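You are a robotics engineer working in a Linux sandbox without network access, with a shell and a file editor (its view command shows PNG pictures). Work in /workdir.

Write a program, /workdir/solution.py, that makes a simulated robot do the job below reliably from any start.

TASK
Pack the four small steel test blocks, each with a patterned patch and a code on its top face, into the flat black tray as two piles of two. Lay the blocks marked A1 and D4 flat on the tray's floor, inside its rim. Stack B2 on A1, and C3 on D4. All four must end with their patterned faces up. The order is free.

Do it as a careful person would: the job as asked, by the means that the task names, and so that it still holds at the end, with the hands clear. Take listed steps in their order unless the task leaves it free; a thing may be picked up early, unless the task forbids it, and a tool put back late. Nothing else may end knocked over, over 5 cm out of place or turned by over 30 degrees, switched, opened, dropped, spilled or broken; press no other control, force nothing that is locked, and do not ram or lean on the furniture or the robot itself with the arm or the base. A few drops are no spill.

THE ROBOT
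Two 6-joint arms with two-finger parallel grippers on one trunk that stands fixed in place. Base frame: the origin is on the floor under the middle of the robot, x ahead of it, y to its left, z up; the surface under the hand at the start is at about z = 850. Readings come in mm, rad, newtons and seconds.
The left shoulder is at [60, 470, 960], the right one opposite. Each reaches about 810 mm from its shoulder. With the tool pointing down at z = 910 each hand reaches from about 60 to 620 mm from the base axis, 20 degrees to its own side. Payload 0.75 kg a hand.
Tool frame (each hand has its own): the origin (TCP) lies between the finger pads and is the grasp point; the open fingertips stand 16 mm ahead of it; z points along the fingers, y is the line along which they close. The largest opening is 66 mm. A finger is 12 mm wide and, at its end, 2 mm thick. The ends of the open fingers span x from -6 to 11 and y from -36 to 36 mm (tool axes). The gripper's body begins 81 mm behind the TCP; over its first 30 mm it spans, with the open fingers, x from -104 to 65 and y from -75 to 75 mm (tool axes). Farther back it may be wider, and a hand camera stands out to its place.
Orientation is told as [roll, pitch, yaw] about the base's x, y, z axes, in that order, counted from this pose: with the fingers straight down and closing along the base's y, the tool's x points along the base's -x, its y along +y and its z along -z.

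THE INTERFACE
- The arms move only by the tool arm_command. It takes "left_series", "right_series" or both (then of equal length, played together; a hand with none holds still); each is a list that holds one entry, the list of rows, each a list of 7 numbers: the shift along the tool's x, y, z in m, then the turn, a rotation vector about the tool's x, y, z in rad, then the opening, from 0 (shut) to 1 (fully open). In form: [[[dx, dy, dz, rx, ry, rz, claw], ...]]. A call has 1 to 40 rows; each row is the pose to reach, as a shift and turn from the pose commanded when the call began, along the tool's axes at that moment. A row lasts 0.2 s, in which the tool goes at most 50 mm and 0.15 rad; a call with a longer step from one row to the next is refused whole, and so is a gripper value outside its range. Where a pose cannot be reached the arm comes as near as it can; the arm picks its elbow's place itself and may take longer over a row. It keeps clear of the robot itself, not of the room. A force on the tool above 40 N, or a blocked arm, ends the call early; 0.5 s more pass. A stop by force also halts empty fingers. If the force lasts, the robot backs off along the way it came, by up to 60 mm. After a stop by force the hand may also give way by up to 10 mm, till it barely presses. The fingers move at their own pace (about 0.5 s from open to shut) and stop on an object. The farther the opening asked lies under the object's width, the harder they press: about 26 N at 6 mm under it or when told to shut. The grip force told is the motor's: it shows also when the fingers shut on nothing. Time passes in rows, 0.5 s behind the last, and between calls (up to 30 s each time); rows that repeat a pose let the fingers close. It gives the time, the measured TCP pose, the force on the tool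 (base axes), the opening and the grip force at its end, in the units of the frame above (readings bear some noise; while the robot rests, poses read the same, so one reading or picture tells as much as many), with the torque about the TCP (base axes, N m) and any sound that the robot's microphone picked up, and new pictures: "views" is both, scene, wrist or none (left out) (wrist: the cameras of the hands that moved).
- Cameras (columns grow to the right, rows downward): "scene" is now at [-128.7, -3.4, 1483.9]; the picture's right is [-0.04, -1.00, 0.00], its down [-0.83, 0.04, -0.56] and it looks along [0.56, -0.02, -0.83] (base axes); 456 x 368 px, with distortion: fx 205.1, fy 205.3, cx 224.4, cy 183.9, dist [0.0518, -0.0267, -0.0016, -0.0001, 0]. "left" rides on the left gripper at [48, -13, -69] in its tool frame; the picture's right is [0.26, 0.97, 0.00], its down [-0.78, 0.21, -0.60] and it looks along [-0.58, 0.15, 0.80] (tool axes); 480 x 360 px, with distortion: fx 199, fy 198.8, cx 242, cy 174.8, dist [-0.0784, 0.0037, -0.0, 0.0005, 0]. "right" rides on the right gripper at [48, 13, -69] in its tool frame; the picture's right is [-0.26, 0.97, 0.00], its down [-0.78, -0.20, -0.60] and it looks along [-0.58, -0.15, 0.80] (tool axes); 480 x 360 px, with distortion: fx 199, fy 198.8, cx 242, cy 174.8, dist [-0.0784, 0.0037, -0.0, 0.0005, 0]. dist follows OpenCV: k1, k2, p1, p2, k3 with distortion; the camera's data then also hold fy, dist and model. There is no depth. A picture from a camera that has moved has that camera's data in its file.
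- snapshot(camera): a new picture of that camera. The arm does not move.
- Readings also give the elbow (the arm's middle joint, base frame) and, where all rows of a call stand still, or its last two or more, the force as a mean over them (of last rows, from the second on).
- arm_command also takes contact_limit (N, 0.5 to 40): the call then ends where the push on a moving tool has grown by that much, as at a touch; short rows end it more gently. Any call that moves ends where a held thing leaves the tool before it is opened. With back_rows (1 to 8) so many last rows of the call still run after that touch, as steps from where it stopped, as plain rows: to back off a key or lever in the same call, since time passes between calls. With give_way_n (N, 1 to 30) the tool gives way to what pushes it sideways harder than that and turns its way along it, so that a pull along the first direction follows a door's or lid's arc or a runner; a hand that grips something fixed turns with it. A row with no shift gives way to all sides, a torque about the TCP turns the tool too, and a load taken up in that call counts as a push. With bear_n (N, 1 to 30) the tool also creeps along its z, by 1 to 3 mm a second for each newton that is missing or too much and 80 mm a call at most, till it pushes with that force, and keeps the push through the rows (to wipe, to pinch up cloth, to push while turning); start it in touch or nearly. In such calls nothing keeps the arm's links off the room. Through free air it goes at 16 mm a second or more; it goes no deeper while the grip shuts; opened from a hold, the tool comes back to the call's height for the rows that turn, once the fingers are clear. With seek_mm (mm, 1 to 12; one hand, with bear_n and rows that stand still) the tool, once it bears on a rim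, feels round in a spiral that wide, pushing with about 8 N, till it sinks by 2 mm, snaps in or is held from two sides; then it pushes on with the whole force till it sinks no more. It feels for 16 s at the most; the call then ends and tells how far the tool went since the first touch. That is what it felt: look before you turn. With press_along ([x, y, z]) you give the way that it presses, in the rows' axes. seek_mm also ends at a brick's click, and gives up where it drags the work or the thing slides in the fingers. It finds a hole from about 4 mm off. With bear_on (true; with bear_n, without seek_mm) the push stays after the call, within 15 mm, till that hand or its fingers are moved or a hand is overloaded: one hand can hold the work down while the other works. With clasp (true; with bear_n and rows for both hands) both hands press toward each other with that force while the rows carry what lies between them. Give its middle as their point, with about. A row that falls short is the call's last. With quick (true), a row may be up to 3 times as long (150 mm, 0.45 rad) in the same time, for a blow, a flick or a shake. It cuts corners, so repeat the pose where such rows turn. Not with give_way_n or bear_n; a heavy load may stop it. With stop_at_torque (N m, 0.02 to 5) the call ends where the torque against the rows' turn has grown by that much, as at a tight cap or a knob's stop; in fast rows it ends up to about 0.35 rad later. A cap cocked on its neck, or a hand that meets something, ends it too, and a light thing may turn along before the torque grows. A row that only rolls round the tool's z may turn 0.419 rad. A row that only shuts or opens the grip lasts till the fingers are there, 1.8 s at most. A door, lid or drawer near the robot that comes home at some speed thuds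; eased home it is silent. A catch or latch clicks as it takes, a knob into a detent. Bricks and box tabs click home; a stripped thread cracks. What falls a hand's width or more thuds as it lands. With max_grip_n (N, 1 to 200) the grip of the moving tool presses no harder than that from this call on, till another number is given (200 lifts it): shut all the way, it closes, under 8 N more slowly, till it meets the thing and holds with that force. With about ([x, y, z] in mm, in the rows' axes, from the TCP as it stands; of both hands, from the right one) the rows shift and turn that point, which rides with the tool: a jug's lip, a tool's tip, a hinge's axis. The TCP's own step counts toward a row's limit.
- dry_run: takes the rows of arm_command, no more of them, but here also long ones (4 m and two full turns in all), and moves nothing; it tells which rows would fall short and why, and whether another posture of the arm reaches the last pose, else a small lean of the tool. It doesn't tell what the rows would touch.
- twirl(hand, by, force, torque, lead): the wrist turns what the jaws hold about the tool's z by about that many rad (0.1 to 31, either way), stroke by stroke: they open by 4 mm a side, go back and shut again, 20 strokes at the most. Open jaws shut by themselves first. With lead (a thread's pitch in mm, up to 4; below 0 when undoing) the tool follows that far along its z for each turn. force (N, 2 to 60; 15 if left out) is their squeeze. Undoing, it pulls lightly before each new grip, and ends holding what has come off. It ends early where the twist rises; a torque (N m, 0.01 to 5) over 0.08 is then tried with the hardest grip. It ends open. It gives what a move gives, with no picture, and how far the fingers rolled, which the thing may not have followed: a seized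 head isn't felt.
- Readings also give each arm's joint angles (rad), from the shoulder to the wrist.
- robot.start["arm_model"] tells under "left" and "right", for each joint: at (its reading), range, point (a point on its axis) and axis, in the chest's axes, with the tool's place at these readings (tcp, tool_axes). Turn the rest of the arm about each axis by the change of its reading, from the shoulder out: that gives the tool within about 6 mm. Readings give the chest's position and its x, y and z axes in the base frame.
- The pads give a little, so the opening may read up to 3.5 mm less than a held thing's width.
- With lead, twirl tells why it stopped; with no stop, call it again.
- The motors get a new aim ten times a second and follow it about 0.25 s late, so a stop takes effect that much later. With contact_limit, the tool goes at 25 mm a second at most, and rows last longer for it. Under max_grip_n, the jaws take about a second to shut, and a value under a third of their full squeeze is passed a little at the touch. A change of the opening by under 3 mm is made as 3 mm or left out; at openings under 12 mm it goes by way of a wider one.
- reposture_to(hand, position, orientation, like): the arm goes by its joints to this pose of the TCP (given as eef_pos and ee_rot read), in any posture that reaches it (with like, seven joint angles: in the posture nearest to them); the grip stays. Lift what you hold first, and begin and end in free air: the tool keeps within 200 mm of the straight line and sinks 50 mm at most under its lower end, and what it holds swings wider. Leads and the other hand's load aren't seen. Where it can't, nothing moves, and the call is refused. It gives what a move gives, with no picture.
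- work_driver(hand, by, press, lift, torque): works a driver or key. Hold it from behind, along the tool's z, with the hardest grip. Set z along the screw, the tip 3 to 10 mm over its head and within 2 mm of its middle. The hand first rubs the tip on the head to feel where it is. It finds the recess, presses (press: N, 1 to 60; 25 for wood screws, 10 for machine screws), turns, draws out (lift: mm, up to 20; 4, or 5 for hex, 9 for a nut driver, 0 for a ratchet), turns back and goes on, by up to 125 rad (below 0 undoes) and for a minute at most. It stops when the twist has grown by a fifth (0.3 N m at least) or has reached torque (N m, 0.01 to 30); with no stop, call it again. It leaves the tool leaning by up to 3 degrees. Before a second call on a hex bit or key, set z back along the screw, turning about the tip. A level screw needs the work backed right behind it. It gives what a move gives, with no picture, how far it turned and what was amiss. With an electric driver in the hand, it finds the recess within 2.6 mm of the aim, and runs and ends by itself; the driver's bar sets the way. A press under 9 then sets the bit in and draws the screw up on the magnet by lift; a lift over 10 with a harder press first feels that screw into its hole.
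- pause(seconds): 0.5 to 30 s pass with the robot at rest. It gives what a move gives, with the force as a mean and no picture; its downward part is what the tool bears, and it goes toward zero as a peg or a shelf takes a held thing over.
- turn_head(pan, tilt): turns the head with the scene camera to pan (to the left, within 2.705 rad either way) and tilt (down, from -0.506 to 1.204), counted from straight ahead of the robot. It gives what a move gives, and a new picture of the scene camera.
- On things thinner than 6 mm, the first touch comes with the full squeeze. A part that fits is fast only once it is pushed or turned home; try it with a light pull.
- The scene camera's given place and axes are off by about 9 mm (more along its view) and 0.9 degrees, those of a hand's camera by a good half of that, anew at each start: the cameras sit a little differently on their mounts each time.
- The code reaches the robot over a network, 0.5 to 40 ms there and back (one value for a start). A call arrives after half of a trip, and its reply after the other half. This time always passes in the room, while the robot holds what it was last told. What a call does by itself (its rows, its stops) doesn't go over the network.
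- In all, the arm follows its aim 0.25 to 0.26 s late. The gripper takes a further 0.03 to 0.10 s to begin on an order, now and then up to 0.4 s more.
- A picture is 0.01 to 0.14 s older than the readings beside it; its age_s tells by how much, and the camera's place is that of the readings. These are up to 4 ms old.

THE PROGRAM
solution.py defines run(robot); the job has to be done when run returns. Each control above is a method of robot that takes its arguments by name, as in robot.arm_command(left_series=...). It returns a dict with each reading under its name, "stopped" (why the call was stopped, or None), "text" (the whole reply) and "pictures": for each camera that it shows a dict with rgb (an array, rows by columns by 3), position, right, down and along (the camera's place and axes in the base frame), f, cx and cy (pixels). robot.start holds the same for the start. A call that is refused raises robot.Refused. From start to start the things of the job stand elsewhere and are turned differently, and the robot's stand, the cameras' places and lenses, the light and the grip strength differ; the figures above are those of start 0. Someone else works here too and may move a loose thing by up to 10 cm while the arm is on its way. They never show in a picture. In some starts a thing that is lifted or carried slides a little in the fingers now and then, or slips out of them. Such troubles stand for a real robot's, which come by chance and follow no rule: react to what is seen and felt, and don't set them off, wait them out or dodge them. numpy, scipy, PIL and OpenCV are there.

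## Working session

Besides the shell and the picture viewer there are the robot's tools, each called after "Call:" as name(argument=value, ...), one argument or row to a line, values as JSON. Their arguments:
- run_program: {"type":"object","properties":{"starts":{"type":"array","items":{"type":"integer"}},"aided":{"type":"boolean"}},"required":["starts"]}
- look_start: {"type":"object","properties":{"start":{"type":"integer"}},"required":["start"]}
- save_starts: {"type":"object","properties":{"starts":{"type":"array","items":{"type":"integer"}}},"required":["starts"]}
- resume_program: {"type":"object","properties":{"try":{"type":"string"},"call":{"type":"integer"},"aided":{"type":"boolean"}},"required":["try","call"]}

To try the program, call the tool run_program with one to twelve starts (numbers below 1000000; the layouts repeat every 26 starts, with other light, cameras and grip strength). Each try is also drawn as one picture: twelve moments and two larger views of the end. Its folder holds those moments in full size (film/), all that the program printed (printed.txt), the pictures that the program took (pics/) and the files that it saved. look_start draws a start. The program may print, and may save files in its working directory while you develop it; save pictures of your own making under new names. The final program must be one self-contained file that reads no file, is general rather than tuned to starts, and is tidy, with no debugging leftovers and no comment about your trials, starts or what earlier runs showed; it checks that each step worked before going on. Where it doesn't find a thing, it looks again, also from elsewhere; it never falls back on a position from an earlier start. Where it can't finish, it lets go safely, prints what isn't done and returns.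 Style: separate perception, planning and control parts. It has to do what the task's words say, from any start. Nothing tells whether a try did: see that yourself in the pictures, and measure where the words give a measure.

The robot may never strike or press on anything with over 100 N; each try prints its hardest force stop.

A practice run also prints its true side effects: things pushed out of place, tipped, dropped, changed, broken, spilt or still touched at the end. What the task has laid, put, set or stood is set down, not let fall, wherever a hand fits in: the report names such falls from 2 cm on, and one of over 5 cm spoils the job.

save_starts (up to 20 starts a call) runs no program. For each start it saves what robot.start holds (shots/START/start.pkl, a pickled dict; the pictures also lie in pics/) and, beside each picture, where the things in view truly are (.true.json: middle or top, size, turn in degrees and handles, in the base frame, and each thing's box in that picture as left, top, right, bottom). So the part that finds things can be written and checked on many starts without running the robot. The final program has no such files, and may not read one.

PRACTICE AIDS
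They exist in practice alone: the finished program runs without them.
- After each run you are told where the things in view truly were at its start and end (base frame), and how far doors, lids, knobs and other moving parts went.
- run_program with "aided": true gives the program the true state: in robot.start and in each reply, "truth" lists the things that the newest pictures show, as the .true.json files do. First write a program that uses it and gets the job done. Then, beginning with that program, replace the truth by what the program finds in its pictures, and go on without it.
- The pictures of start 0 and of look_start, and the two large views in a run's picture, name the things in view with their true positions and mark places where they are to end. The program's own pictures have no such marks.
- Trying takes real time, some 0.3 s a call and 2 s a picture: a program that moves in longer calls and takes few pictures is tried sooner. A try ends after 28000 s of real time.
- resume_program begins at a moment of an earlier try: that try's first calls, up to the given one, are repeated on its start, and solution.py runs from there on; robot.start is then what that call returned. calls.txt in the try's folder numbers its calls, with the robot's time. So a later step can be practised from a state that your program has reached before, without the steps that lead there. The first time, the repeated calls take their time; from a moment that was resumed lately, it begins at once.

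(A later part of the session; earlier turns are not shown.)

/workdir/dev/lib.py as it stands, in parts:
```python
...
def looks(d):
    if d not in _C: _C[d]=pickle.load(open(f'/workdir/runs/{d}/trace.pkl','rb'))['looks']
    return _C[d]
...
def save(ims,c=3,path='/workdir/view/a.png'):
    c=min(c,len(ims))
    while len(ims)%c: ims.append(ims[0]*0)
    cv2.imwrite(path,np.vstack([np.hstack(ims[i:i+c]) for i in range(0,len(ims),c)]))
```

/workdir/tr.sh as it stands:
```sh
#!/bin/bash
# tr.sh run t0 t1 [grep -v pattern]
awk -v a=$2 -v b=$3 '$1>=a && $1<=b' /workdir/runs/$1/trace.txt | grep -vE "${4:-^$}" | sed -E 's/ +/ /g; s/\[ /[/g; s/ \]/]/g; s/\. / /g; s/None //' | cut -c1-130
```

```bash
cd /workdir/dev && python3 - <<'E'
from lib import *
ims=[]
for d,n in(('014_start2',16),('014_start2',17),('014_start2',24),('014_start17',35),('014_start17',32),('014_start2',25)):
    l=looks(d)[n-1];im=cv2.cvtColor(l['picture']['rgb'],cv2.COLOR_RGB2BGR).copy();cv2.putText(im,f'{d[4:]} {n}',(5,20),0,0.7,(0,255,255),2);ims.append(im)
save(ims)
E
cd ..; ./tr.sh 014_start4 0 603 "level|crept|move|letgo|LINEUP|look|tray \[" | awk '$1>130' | cut -c1-115
```

```text
 130.6 block A1 [310.6 74.3 863.] y30.3 t0.4 view 1.00 agr 1.00 r ([313.0, 69.0, 857.0], -150.0, 0)
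 130.6 tray [388.4 -68.9 850.2] y106.9 t0.2 view 0.25 agr 1.00 ([388.0, -74.0, 857.0], -74.0, 0)
 135.0 taken [312.2 72.9 870.9] 39.5 33.2 ([314.0, 67.0, 857.0], -150.0, 0)
 139.1 held [-0.5 -0.1 -2.] [-0.3 0.5 0.4]
 139.1 tray [387.8 -69.8 850.6] y107.0 t1.1 view 0.58 agr 1.00 ([388.0, -74.0, 857.0], -74.0, 0)
 139.1 SET A1 final [376.7 -30.7 865.5] y17.0 t0.0 tool [377 -30.5 873.]
 148.7 block A1 [377.2 -27.4 868.3] y16.4 t1.1 view 1.00 agr 1.00 r ([378.0, -34.0, 861.0], -164.0, 0)
 148.7 block D4 [404.4 -105 870.9] y16.8 t0.3 view 1.00 agr 1.00 r ([405.0, -112.0, 862.0], -164.0, 0)
 148.7 tray [387.7 -66.3 851.3] y106.6 t0.5 view 0.88 agr 1.00 ([388.0, -74.0, 857.0], -74.0, 0)
 148.7 PLACED A1 True off [0.9 0.3 1.5] y-0.2 t1.6 ([378.0, -34.0, 861.0], -164.0, 0)
 148.7 TAKE B2 left lean 40 [529.9 12.6 864.5] y-73.7 t0.0
 158.0 block B2 [525.7 12.1 861.8] y-74.1 t1.4 view 1.00 agr 0.90 r ([528.0, 13.0, 858.0], 106.0, 0)
 161.5 block B2 [527.3 11.7 866.1] y-74.6 t0.5 view 1.00 agr 0.83 r ([528.0, 13.0, 858.0], 106.0, 0)
 165.4 taken [527.1 14.3 872.5] 39.5 32.9 ([529.0, 13.0, 858.0], 106.0, 0)
 170.9 PRINT a block slipped from the left hand
 177.0 block A1 [380.4 -31.4 868.] y16.5 t1.0 view 0.98 agr 1.00 r ([378.0, -34.0, 861.0], -164.0, 0)
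 177.0 block [430.2 17.6 874.2] y-20.4 t14.8 view 1.00 agr 0.85 r 
 177.0 tray [391.3 -71.9 848.4] y107.1 t0.6 view 0.60 agr 0.93 ([388.0, -74.0, 857.0], -74.0, 0)
 183.1 block A1 [379.6 -34.5 867.4] y17.0 t0.7 view 0.94 agr 1.00 r ([378.0, -34.0, 861.0], -164.0, 0)
 183.1 block [428.4 15.2 874.8] y-20.9 t16.3 view 1.00 agr 0.96 r 
 183.1 tray [390.2 -73.8 850.5] y106.6 t1.2 view 0.58 agr 0.93 ([388.0, -74.0, 857.0], -74.0, 0)
 189.4 block A1 [381.9 -34.7 868.6] y17.4 t2.9 view 1.00 agr 1.00 r ([378.0, -34.0, 861.0], -164.0, 0)
 189.4 tray [392.8 -74.7 851.7] y107.0 t1.2 view 0.81 agr 1.00 ([388.0, -74.0, 857.0], -74.0, 0)
 194.9 block A1 [379.7 -35.3 866.7] y16.9 t0.5 view 1.00 agr 1.00 r ([378.0, -34.0, 861.0], -164.0, 0)
 194.9 block B2 [428.3 14.5 873.7] y-21.0 t16.7 view 1.00 agr 1.00 r ([425.0, 15.0, 869.0], 158.0, 17)
 194.9 block [395.5 -131.1 855.4] y-160.2 t7.5 view 0.56 agr 0.93 
 194.9 TAKE B2 left lean 20 [428.3 14.5 873.7] y-21.0 t16.7
 202.6 block D4 [406.7 -111.3 870.7] y17.1 t1.2 view 1.00 agr 0.98 r ([405.0, -112.0, 862.0], -164.0, 0)
 202.6 block B2 [428.1 14.9 873.6] y-21.1 t16.5 view 1.00 agr 0.94 r ([425.0, 15.0, 869.0], 158.0, 17)
 202.6 block A1 [378.9 -34.6 867.6] y16.9 t1.2 view 0.69 agr 1.00 r ([378.0, -34.0, 861.0], -164.0, 0)
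 202.6 tray [389.6 -74.1 850.8] y106.7 t0.2 view 0.50 agr 1.00 ([388.0, -74.0, 857.0], -74.0, 0)
 208.2 block B2 [428.2 15.3 873.7] y-20.8 t16.0 view 1.00 agr 0.90 r ([425.0, 15.0, 869.0], 158.0, 17)
 208.2 block A1 [378.9 -34.4 866.8] y16.8 t0.8 view 0.58 agr 1.00 r ([378.0, -34.0, 861.0], -164.0, 0)
 208.2 block [404.5 -146.4 847.6] y-157.9 t11.9 view 0.85 agr 0.83 
 217.3 taken [428.4 18.8 883.4] 39.5 33.2 ([426.0, 17.0, 869.0], 158.0, 17)
 224.7 held [-0.6 0.2 0.8] [0.1 -0 0.9]
 224.7 SET B2 relay [315 70 864.5] y-150.0 t0.0 tool [316.2 71 873.]
 236.6 block B2 [316.1 68.3 860.8] y-149.7 t0.3 view 1.00 agr 1.00 r ([316.0, 69.0, 858.0], 30.0, 0)
 236.6 block A1 [380.9 -32.4 867.7] y16.7 t1.3 view 1.00 agr 0.90 r ([378.0, -34.0, 861.0], -164.0, 0)
 236.6 block D4 [408.3 -107.4 872.3] y17.7 t2.5 view 1.00 agr 0.90 r ([405.0, -112.0, 862.0], -164.0, 0)
 236.6 tray [392.1 -74.1 849.4] y106.9 t0.8 view 0.83 agr 0.95 ([388.0, -74.0, 857.0], -74.0, 0)
 236.6 PLACED B2 False off [31.7 -120.5 -18.5] y13.6 t0.0 ([316.0, 69.0, 858.0], 30.0, 0)
 236.6 TAKE B2 right lean 15 [315.8 68.7 864.5] y-149.7 t0.0
 249.0 block B2 [314.9 75.7 862.9] y-150.0 t1.2 view 1.00 agr 1.00 r ([316.0, 69.0, 858.0], 30.0, 0)
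 249.0 block A1 [377.1 -28 865.7] y16.3 t1.2 view 0.96 agr 1.00 r ([378.0, -34.0, 861.0], -164.0, 0)
 249.0 tray [388.1 -67.5 848.6] y106.5 t0.7 view 0.54 agr 0.96 ([388.0, -74.0, 857.0], -74.0, 0)
 252.5 block B2 [314.1 74.8 865.1] y-149.7 t0.5 view 1.00 agr 1.00 r ([316.0, 69.0, 858.0], 30.0, 0)
 252.5 block A1 [364.7 -32.2 868.6] y-163.7 t0.7 view 0.90 agr 0.77 ([378.0, -34.0, 861.0], -164.0, 0)
 252.5 tray [388.7 -65.1 849.5] y106.3 t1.4 view 0.25 agr 1.00 ([388.0, -74.0, 857.0], -74.0, 0)
 258.5 taken [313.9 73.9 870.8] 39.5 33.1 ([316.0, 68.0, 858.0], 30.0, 0)
 262.9 held [-1.2 -0.1 -2.] [0.1 0.6 -0.]
 262.9 refit A1 [363.3 -32.2 869.] y-162.8 t1.6 view 0.83 agr 0.95 ([378.0, -34.0, 861.0], -164.0, 0)
 262.9 tray [390.2 -66.9 853.3] y107.3 t1.2 view 0.44 agr 1.00 ([388.0, -74.0, 857.0], -74.0, 0)
 262.9 PRINT the goal of B2 is not free or beyond reach
 268.4 held [0 -0 0.1] [0.2 -0.1 -0.2]
 268.4 SET B2 relay [455 -210 864.5] y-150.0 t0.0 tool [454.5 -210.1 869.9]
 278.8 block B2 [456.5 -209.8 866.7] y-150.4 t1.9 view 1.00 agr 1.00 r ([454.0, -212.0, 858.0], 29.0, 0)
 278.8 block D4 [403.9 -111.2 873.2] y17.2 t0.2 view 1.00 agr 1.00 r ([405.0, -112.0, 862.0], -164.0, 0)
 278.8 tray [390.8 -66 845.5] y108.8 t3.4 view 0.56 agr 0.93 ([388.0, -74.0, 857.0], -74.0, 0)
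 278.8 PLACED B2 False off ([454.0, -212.0, 858.0], 29.0, 0)
 278.8 TAKE D4 right lean 0 [397.7 -112.3 879.] y17.1 t3.4
 283.1 block D4 [402.8 -108.7 870.6] y16.7 t0.2 view 1.00 agr 1.00 r ([405.0, -112.0, 862.0], -164.0, 0)
 283.1 block A1 [375.2 -31.5 868.5] y16.2 t0.8 view 1.00 agr 1.00 r ([378.0, -34.0, 861.0], -164.0, 0)
 283.1 block B2 [454.6 -210.2 864.2] y-149.9 t1.3 view 0.69 agr 0.97 r ([454.0, -212.0, 858.0], 29.0, 0)
 283.1 tray [385 -71.1 852.2] y106.8 t1.8 view 0.71 agr 0.97 ([388.0, -74.0, 857.0], -74.0, 0)
 283.1 PRINT D4 lies otherwise than planned for
 283.1 TAKE B2 right lean 5 [456.9 -208.4 864.5] y-149.9 t0.0
 286.6 block D4 [405.2 -109.6 868.8] y16.6 t0.8 view 1.00 agr 1.00 r ([405.0, -112.0, 862.0], -164.0, 0)
 286.6 block B2 [456.7 -209.6 862.2] y-150.7 t2.3 view 1.00 agr 1.00 r ([454.0, -212.0, 858.0], 29.0, 0)
 286.6 block A1 [377.8 -33.8 866.5] y16.9 t0.5 view 0.58 agr 1.00 r ([378.0, -34.0, 861.0], -164.0, 0)
 286.6 tray [390 -68.2 843.9] y107.2 t0.5 view 0.46 agr 0.86 ([388.0, -74.0, 857.0], -74.0, 0)
 290.4 block B2 [454.2 -208.9 865.6] y-150.2 t0.5 view 1.00 agr 1.00 r ([454.0, -212.0, 858.0], 29.0, 0)
 294.7 taken [456.3 -208 870.3] 39.5 33.2 ([454.0, -212.0, 858.0], 29.0, 0)
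 298.3 held [-0.4 -0.2 -2.1] [-1.5 1.2 -0.4]
 298.3 refit A1 [376 -31.3 867.] y16.7 t1.9 view 0.56 agr 0.96 ([378.0, -34.0, 861.0], -164.0, 0)
 298.3 tray [389.8 -70.1 851.7] y106.9 t1.3 view 0.50 agr 1.00 ([388.0, -74.0, 857.0], -74.0, 0)
 298.3 SET B2 final [377.4 -31.7 882.3] y-163.3 t0.0 tool [379.3 -30.8 886.8]
 309.8 block D4 [405.8 -109.9 872.5] y16.4 t1.9 view 1.00 agr 1.00 r ([405.0, -112.0, 862.0], -164.0, 0)
 309.8 block B2 [381 -32.9 882.] y-164.6 t1.7 view 1.00 agr 1.00 r ([380.0, -35.0, 876.0], 15.0, 0)
 309.8 tray [389.3 -72.1 851.5] y106.1 t1.5 view 0.77 agr 1.00 ([388.0, -74.0, 857.0], -74.0, 0)
 309.8 PLACED B2 True off [-1.2 1.6 -0.8] y-0.0 t0.7 ([380.0, -35.0, 876.0], 15.0, 0)
 309.8 SLIDE C3 right hook lean 40 [-141.8 -74.2 -0.] [640.5 -166.4 863.5] y-53.1 t0.0
 322.3 block C3 [636.1 -162.8 866.2] y-52.1 t1.1 view 1.00 agr 0.98 r ([637.0, -170.0, 857.0], 127.0, 0)
 325.4 block C3 [634.9 -164 864.4] y-52.1 t0.5 view 1.00 agr 0.98 r ([637.0, -170.0, 857.0], 127.0, 0)
 339.6 block C3 [499.6 -234.9 859.8] y-63.2 t0.6 view 1.00 agr 1.00 r ([498.0, -236.0, 857.0], 117.0, 0)
 339.6 block D4 [405.6 -110.5 867.2] y15.6 t1.2 view 0.75 agr 1.00 r ([405.0, -112.0, 862.0], -164.0, 0)
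 339.6 block [383.7 18.4 835.2] y19.5 t13.9 view 0.60 agr 0.86 
 339.6 TAKE C3 right lean 15 [501 -235.6 863.5] y-63.2 t0.0
 346.6 block C3 [498.5 -234.8 860.3] y-63.6 t0.6 view 1.00 agr 1.00 r ([498.0, -236.0, 857.0], 117.0, 0)
 346.6 block [425.9 -161.4 877.7] y22.0 t8.2 view 0.94 agr 0.78 
 350.0 block C3 [497 -234.2 864.6] y-63.1 t0.4 view 1.00 agr 0.90 r ([498.0, -236.0, 857.0], 117.0, 0)
 354.1 taken [496.6 -233.4 870.8] 39.5 33.5 ([499.0, -236.0, 858.0], 117.0, 0)
 361.2 PRINT a block slipped from the right hand
 365.7 block C3 [436.8 -178.7 864.4] y-162.9 t1.8 view 1.00 agr 0.98 r ([435.0, -181.0, 857.0], 17.0, 0)
 365.7 block D4 [405.7 -110.1 873.2] y16.4 t1.3 view 0.88 agr 1.00 r ([405.0, -112.0, 862.0], -164.0, 0)
 365.7 block B2 [377.7 -27.6 878.] y13.0 t4.2 view 0.62 agr 0.80 ([380.0, -35.0, 876.0], 15.0, 0)
 365.7 tray [388.8 -71.9 851.7] y106.5 t0.5 view 0.73 agr 0.89 ([388.0, -74.0, 857.0], -74.0, 0)
 365.7 SLIDE C3 right press lean 10 [-15.7 -12.3 -0.] [433.5 -177.1 863.5] y-162.9 t0.0
 375.4 block C3 [432.6 -175.9 865.3] y-162.7 t0.7 view 1.00 agr 1.00 r ([435.0, -181.0, 857.0], 17.0, 0)
 375.4 block B2 [375.6 -29.5 887.] y-163.3 t2.9 view 0.77 agr 0.86 r ([380.0, -35.0, 876.0], 15.0, 0)
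 375.4 block D4 [401.5 -107.9 875.3] y16.9 t1.5 view 0.90 agr 1.00 ([405.0, -112.0, 862.0], -164.0, 0)
 375.4 tray [382.2 -63 852.8] y106.8 t0.6 view 0.50 agr 0.96 ([388.0, -74.0, 857.0], -74.0, 0)
 379.0 block C3 [434.4 -176.3 863.8] y-162.6 t0.7 view 1.00 agr 1.00 r ([435.0, -181.0, 857.0], 17.0, 0)
 379.0 block D4 [391.6 -115.4 877.1] y-163.9 t1.9 view 0.65 agr 0.81 ([405.0, -112.0, 862.0], -164.0, 0)
 379.0 tray [388.1 -66.8 849.4] y107.1 t0.7 view 0.33 agr 0.94 ([388.0, -74.0, 857.0], -74.0, 0)
 390.1 block C3 [423 -187.2 860.9] y-162.2 t1.1 view 1.00 agr 1.00 r ([424.0, -190.0, 857.0], 18.0, 0)
 390.1 block D4 [390.5 -116 876.5] y-163.4 t3.1 view 0.85 agr 0.83 ([405.0, -112.0, 862.0], -164.0, 0)
 390.1 tray [386.1 -71.2 849.3] y106.3 t0.7 view 0.73 agr 1.00 ([388.0, -74.0, 857.0], -74.0, 0)
 390.1 TAKE D4 right lean 15 [387.4 -112.5 877.3] y-163.4 t3.2
 395.9 refit D4 ([405.0, -112.0, 862.0], -164.0, 0)
 395.9 block D4 [401.5 -105.2 872.] y17.0 t1.5 view 1.00 agr 1.00 r ([405.0, -112.0, 862.0], -164.0, 0)
 395.9 block C3 [421.3 -183.9 865.2] y-161.5 t1.8 view 1.00 agr 0.98 r ([424.0, -190.0, 857.0], 18.0, 0)
 395.9 block B2 [374.9 -29.1 887.5] y-163.4 t2.3 view 0.75 agr 1.00 r ([380.0, -35.0, 876.0], 15.0, 0)
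 395.9 tray [383.7 -64.9 852.4] y106.8 t1.7 view 0.71 agr 0.97 ([388.0, -74.0, 857.0], -74.0, 0)
 395.9 PRINT D4 lies otherwise than planned for
 395.9 TAKE C3 right lean 0 [424.8 -184.1 863.5] y-161.5 t0.0
 399.4 block C3 [424.5 -187.3 861.4] y-161.7 t1.2 view 1.00 agr 1.00 r ([424.0, -190.0, 857.0], 18.0, 0)
 399.4 block D4 [404.5 -109.1 870.] y16.6 t0.5 view 0.88 agr 1.00 ([405.0, -112.0, 862.0], -164.0, 0)
 399.4 block B2 [378.8 -31.5 882.1] y16.8 t2.1 view 0.71 agr 0.85 ([380.0, -35.0, 876.0], 15.0, 0)
 399.4 tray [387.4 -71.3 849.9] y106.7 t0.0 view 0.31 agr 1.00 ([388.0, -74.0, 857.0], -74.0, 0)
 403.3 block C3 [423.5 -187.4 864.3] y-161.4 t0.4 view 1.00 agr 1.00 r ([424.0, -190.0, 857.0], 18.0, 0)
 403.3 block D4 [391.5 -111.8 870.8] y-163.0 t1.2 view 0.62 agr 0.90 ([405.0, -112.0, 862.0], -164.0, 0)
 403.3 PRINT the fingers have no room beside C3
 403.3 SLIDE C3 right hook lean 10 [-27.6 -11.6 -0.] [423.7 -187.5 863.5] y-161.4 t0.0
 414.1 block D4 [402.5 -110.1 872.3] y16.4 t1.0 view 0.58 agr 1.00 r ([405.0, -112.0, 862.0], -164.0, 0)
 414.1 block C3 [434.1 -184.2 863.5] y18.3 t0.7 view 0.88 agr 0.88 ([424.0, -190.0, 857.0], 18.0, 0)
 414.1 block B2 [388.5 -29.1 883.1] y15.6 t1.2 view 0.58 agr 0.75 ([380.0, -35.0, 876.0], 15.0, 0)
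 414.1 tray [386.4 -71.3 849.] y106.7 t0.5 view 0.31 agr 1.00 ([388.0, -74.0, 857.0], -74.0, 0)
 414.1 PRINT C3 lies otherwise than planned for
 414.1 TAKE B2 right lean 5 [389.9 -31.2 884.5] y15.6 t1.4
 419.7 block D4 [404.2 -109.7 871.8] y16.5 t1.3 view 1.00 agr 1.00 r ([405.0, -112.0, 862.0], -164.0, 0)
 419.7 block B2 [379.4 -32.6 881.9] y-164.7 t1.2 view 1.00 agr 1.00 r ([380.0, -35.0, 876.0], 15.0, 0)
 419.7 block C3 [423.5 -189 866.5] y-162.3 t2.3 view 1.00 agr 0.75 r ([424.0, -190.0, 857.0], 18.0, 0)
 419.7 tray [387.2 -71.7 851.3] y106.1 t1.2 view 0.65 agr 1.00 ([388.0, -74.0, 857.0], -74.0, 0)
 419.7 PRINT B2 lies otherwise than planned for
 419.7 TAKE C3 right lean 15 [423.4 -186.1 863.5] y-162.3 t0.0
 425.5 block C3 [424.7 -185.2 864.8] y-161.2 t0.9 view 1.00 agr 1.00 r ([424.0, -190.0, 857.0], 18.0, 0)
 425.5 block D4 [403.5 -107.2 872.7] y17.3 t0.5 view 0.92 agr 1.00 ([405.0, -112.0, 862.0], -164.0, 0)
 429.2 block C3 [423.4 -185.3 863.9] y-161.0 t0.1 view 1.00 agr 1.00 r ([424.0, -190.0, 857.0], 18.0, 0)
 429.2 block D4 [390.5 -110.4 870.8] y-162.3 t1.0 view 0.65 agr 0.84 ([405.0, -112.0, 862.0], -164.0, 0)
 429.2 tray [392.3 -64.7 844.4] y107.2 t0.1 view 0.27 agr 1.00 ([388.0, -74.0, 857.0], -74.0, 0)
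 429.2 PRINT the fingers have no room beside C3
 429.2 TAKE D4 right lean 0 [388.4 -117.9 876.6] y-162.3 t1.1
 440.8 block C3 [424 -187.5 861.9] y-161.8 t0.8 view 1.00 agr 1.00 r ([424.0, -190.0, 857.0], 18.0, 0)
 440.8 block D4 [404.7 -108.6 868.5] y16.6 t0.7 view 1.00 agr 1.00 r ([405.0, -112.0, 862.0], -164.0, 0)
 440.8 block B2 [378.9 -32.1 881.2] y-163.9 t0.2 view 1.00 agr 1.00 r ([380.0, -35.0, 876.0], 15.0, 0)
 440.8 tray [384.8 -69.2 844.7] y106.4 t1.8 view 0.98 agr 1.00 ([388.0, -74.0, 857.0], -74.0, 0)
 440.8 PRINT D4 lies otherwise than planned for
 440.8 TAKE C3 right lean 25 [420.2 -190.1 863.5] y-161.8 t0.0
 450.4 block C3 [419.7 -182.5 868.6] y-160.7 t2.0 view 1.00 agr 1.00 r ([424.0, -190.0, 857.0], 18.0, 0)
 450.4 block D4 [397.7 -104.8 876.7] y18.1 t2.6 view 0.90 agr 1.00 ([405.0, -112.0, 862.0], -164.0, 0)
 450.4 tray [382.9 -65.2 853.8] y107.0 t0.5 view 0.33 agr 1.00 ([388.0, -74.0, 857.0], -74.0, 0)
 453.9 block C3 [422.5 -183.5 863.7] y-160.7 t0.3 view 1.00 agr 0.98 r ([424.0, -190.0, 857.0], 18.0, 0)
 453.9 block D4 [401.2 -100.4 865.7] y-159.5 t4.2 view 0.67 agr 0.94 ([405.0, -112.0, 862.0], -164.0, 0)
 453.9 PRINT the fingers have no room beside C3
 453.9 SLIDE C3 right press lean 10 [-23.5 -18.6 -0.] [422.7 -183.5 863.5] y-160.7 t0.0
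 466.2 block C3 [424.8 -188.6 860.1] y-162.0 t2.0 view 1.00 agr 1.00 r ([424.0, -190.0, 857.0], 18.0, 0)
 466.2 block B2 [378.5 -33 877.] y-163.6 t0.9 view 0.60 agr 0.90 r ([380.0, -35.0, 876.0], 15.0, 0)
 466.2 block D4 [404.3 -111.6 868.1] y16.7 t1.1 view 0.83 agr 1.00 ([405.0, -112.0, 862.0], -164.0, 0)
 466.2 tray [387.4 -72.6 847.] y106.7 t0.8 view 0.54 agr 1.00 ([388.0, -74.0, 857.0], -74.0, 0)
 469.9 block C3 [422.7 -185.6 865.] y-161.5 t0.3 view 1.00 agr 1.00 r ([424.0, -190.0, 857.0], 18.0, 0)
 469.9 tray [388.6 -65.9 848.] y107.1 t1.0 view 0.42 agr 1.00 ([388.0, -74.0, 857.0], -74.0, 0)
 476.0 PRINT stopped in row 5 (right hand): the force on the tool passed its limit at 40 N (the readings are from a
 480.2 block C3 [429.6 -180.2 861.8] y-161.9 t0.1 view 1.00 agr 1.00 r ([431.0, -183.0, 857.0], 18.0, 0)
 480.2 block D4 [401.7 -111.6 875.4] y-162.9 t3.4 view 0.71 agr 0.82 ([405.0, -112.0, 862.0], -164.0, 0)
 480.2 tray [385.4 -70.4 849.8] y106.4 t1.0 view 0.56 agr 0.96 ([388.0, -74.0, 857.0], -74.0, 0)
 480.2 SLIDE C3 right press lean 10 [-24 -32 -0.] [429.8 -180 863.5] y-161.9 t0.0
 493.1 block C3 [430 -179.5 863.3] y-161.5 t3.0 view 1.00 agr 1.00 r ([431.0, -183.0, 857.0], 18.0, 0)
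 493.1 block D4 [402.8 -109.8 873.8] y16.8 t1.3 view 0.75 agr 1.00 ([405.0, -112.0, 862.0], -164.0, 0)
 493.1 tray [384.9 -69.6 852.4] y106.7 t0.7 view 0.48 agr 1.00 ([388.0, -74.0, 857.0], -74.0, 0)
 497.4 block C3 [429.8 -182.3 866.1] y-161.4 t3.7 view 1.00 agr 1.00 r ([431.0, -183.0, 857.0], 18.0, 0)
 500.5 block C3 [430.6 -179.2 862.8] y-161.4 t0.6 view 1.00 agr 1.00 r ([431.0, -183.0, 857.0], 18.0, 0)
 500.5 tray [388.1 -66.9 847.] y107.0 t0.4 view 0.40 agr 1.00 ([388.0, -74.0, 857.0], -74.0, 0)
 513.1 block C3 [412.4 -203.8 861.1] y-161.4 t1.8 view 1.00 agr 1.00 r ([412.0, -208.0, 857.0], 18.0, 0)
 513.1 block [390.4 -124.3 894.8] y-164.9 t9.6 view 0.56 agr 0.81 
 513.1 tray [386.8 -69.1 851.3] y106.4 t0.8 view 0.60 agr 1.00 ([388.0, -74.0, 857.0], -74.0, 0)
 513.1 TAKE C3 right lean 5 [407.7 -202.7 863.5] y-161.4 t0.0
 518.8 block C3 [409.2 -202.6 864.7] y-160.9 t2.0 view 1.00 agr 1.00 r ([412.0, -208.0, 857.0], 18.0, 0)
 518.8 block D4 [400.1 -106.6 875.9] y16.8 t2.3 view 0.81 agr 1.00 ([405.0, -112.0, 862.0], -164.0, 0)
 518.8 tray [389.9 -63.2 845.1] y106.4 t0.3 view 0.48 agr 0.96 ([388.0, -74.0, 857.0], -74.0, 0)
 525.0 block C3 [412.1 -204.9 864.5] y-160.7 t0.6 view 1.00 agr 1.00 r ([412.0, -208.0, 857.0], 18.0, 0)
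 532.9 taken [414.2 -203.2 871.2] 39.5 33.2 ([412.0, -207.0, 858.0], 18.0, 0)
 534.9 PRINT a block slipped from the right hand
 539.2 block C3 [409 -220.2 861.1] y-173.3 t2.5 view 1.00 agr 1.00 r ([409.0, -220.0, 857.0], 6.0, 0)
 539.2 block D4 [390.9 -124.7 887.9] y-164.6 t9.5 view 0.75 agr 0.92 ([405.0, -112.0, 862.0], -164.0, 0)
 539.2 tray [386 -73.6 847.8] y106.4 t1.1 view 0.69 agr 1.00 ([388.0, -74.0, 857.0], -74.0, 0)
 539.2 TAKE D4 right lean 5 [385.1 -118.8 889.3] y-164.6 t8.9
 545.8 refit D4 ([405.0, -112.0, 862.0], -164.0, 0)
 545.8 block D4 [399.9 -106.6 871.] y16.9 t1.8 view 1.00 agr 1.00 r ([405.0, -112.0, 862.0], -164.0, 0)
 545.8 block B2 [374.2 -29.7 885.8] y-163.8 t3.2 view 0.77 agr 1.00 r ([380.0, -35.0, 876.0], 15.0, 0)
 545.8 block C3 [404.2 -214.8 866.9] y-174.1 t4.0 view 1.00 agr 0.81 r ([409.0, -220.0, 857.0], 6.0, 0)
 545.8 tray [381.7 -68.8 853.8] y106.8 t3.5 view 0.69 agr 1.00 ([388.0, -74.0, 857.0], -74.0, 0)
 545.8 PRINT D4 lies otherwise than planned for
 545.8 TAKE C3 right lean 10 [412.6 -217.8 863.5] y-174.1 t0.0
 554.0 block C3 [411.6 -218.1 861.5] y-172.8 t1.4 view 1.00 agr 1.00 r ([409.0, -220.0, 857.0], 6.0, 0)
 554.0 block D4 [404.3 -109.4 868.4] y17.1 t0.6 view 1.00 agr 1.00 r ([405.0, -112.0, 862.0], -164.0, 0)
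 558.4 block C3 [409.7 -216.5 864.6] y-172.4 t0.5 view 1.00 agr 1.00 r ([409.0, -220.0, 857.0], 6.0, 0)
 565.0 taken [412.2 -216.8 872.] 39.5 32.9 ([410.0, -221.0, 858.0], 6.0, 0)
 574.2 held [2.6 -0.1 7.1] [-0.5 -2.7 -0.]
 574.2 refit D4 D4 [403.3 -110 867.8] y16.8 t0.6 view 0.62 agr 1.00 ([405.0, -112.0, 862.0], -164.0, 0)
 574.2 SET C3 final [403.6 -109.6 883.7] y16.8 t0.0 tool [400.4 -110.8 899.1]
 586.0 refit D4 ([405.0, -111.0, 862.0], -164.0, 0)
 586.0 block C3 [405.4 -110.2 882.] y16.4 t2.3 view 1.00 agr 1.00 r ([406.0, -113.0, 878.0], -164.0, 0)
 586.0 block B2 [379.8 -31.8 881.2] y-164.7 t0.6 view 1.00 agr 1.00 r ([380.0, -35.0, 876.0], 16.0, 0)
 586.0 tray [388.8 -70.9 848.6] y105.9 t0.7 view 0.88 agr 1.00 ([388.0, -74.0, 857.0], -74.0, 0)
 586.0 PLACED C3 True off [0 -1.6 -0.6] y0.4 t3.0 ([406.0, -113.0, 878.0], -164.0, 0)
 596.0 block B2 [378.2 -31.3 881.4] y-164.8 t1.8 view 1.00 agr 1.00 r ([380.0, -35.0, 876.0], 16.0, 0)
 596.0 block C3 [404.5 -110 886.] y16.1 t2.1 view 1.00 agr 0.96 r ([406.0, -113.0, 878.0], -164.0, 0)
 596.0 tray [385.9 -71.5 850.8] y106.2 t1.0 view 0.62 agr 1.00 ([388.0, -74.0, 857.0], -74.0, 0)
 596.0 PRINT Done: B2 lies on A1 and C3 on D4, in the tray.
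```

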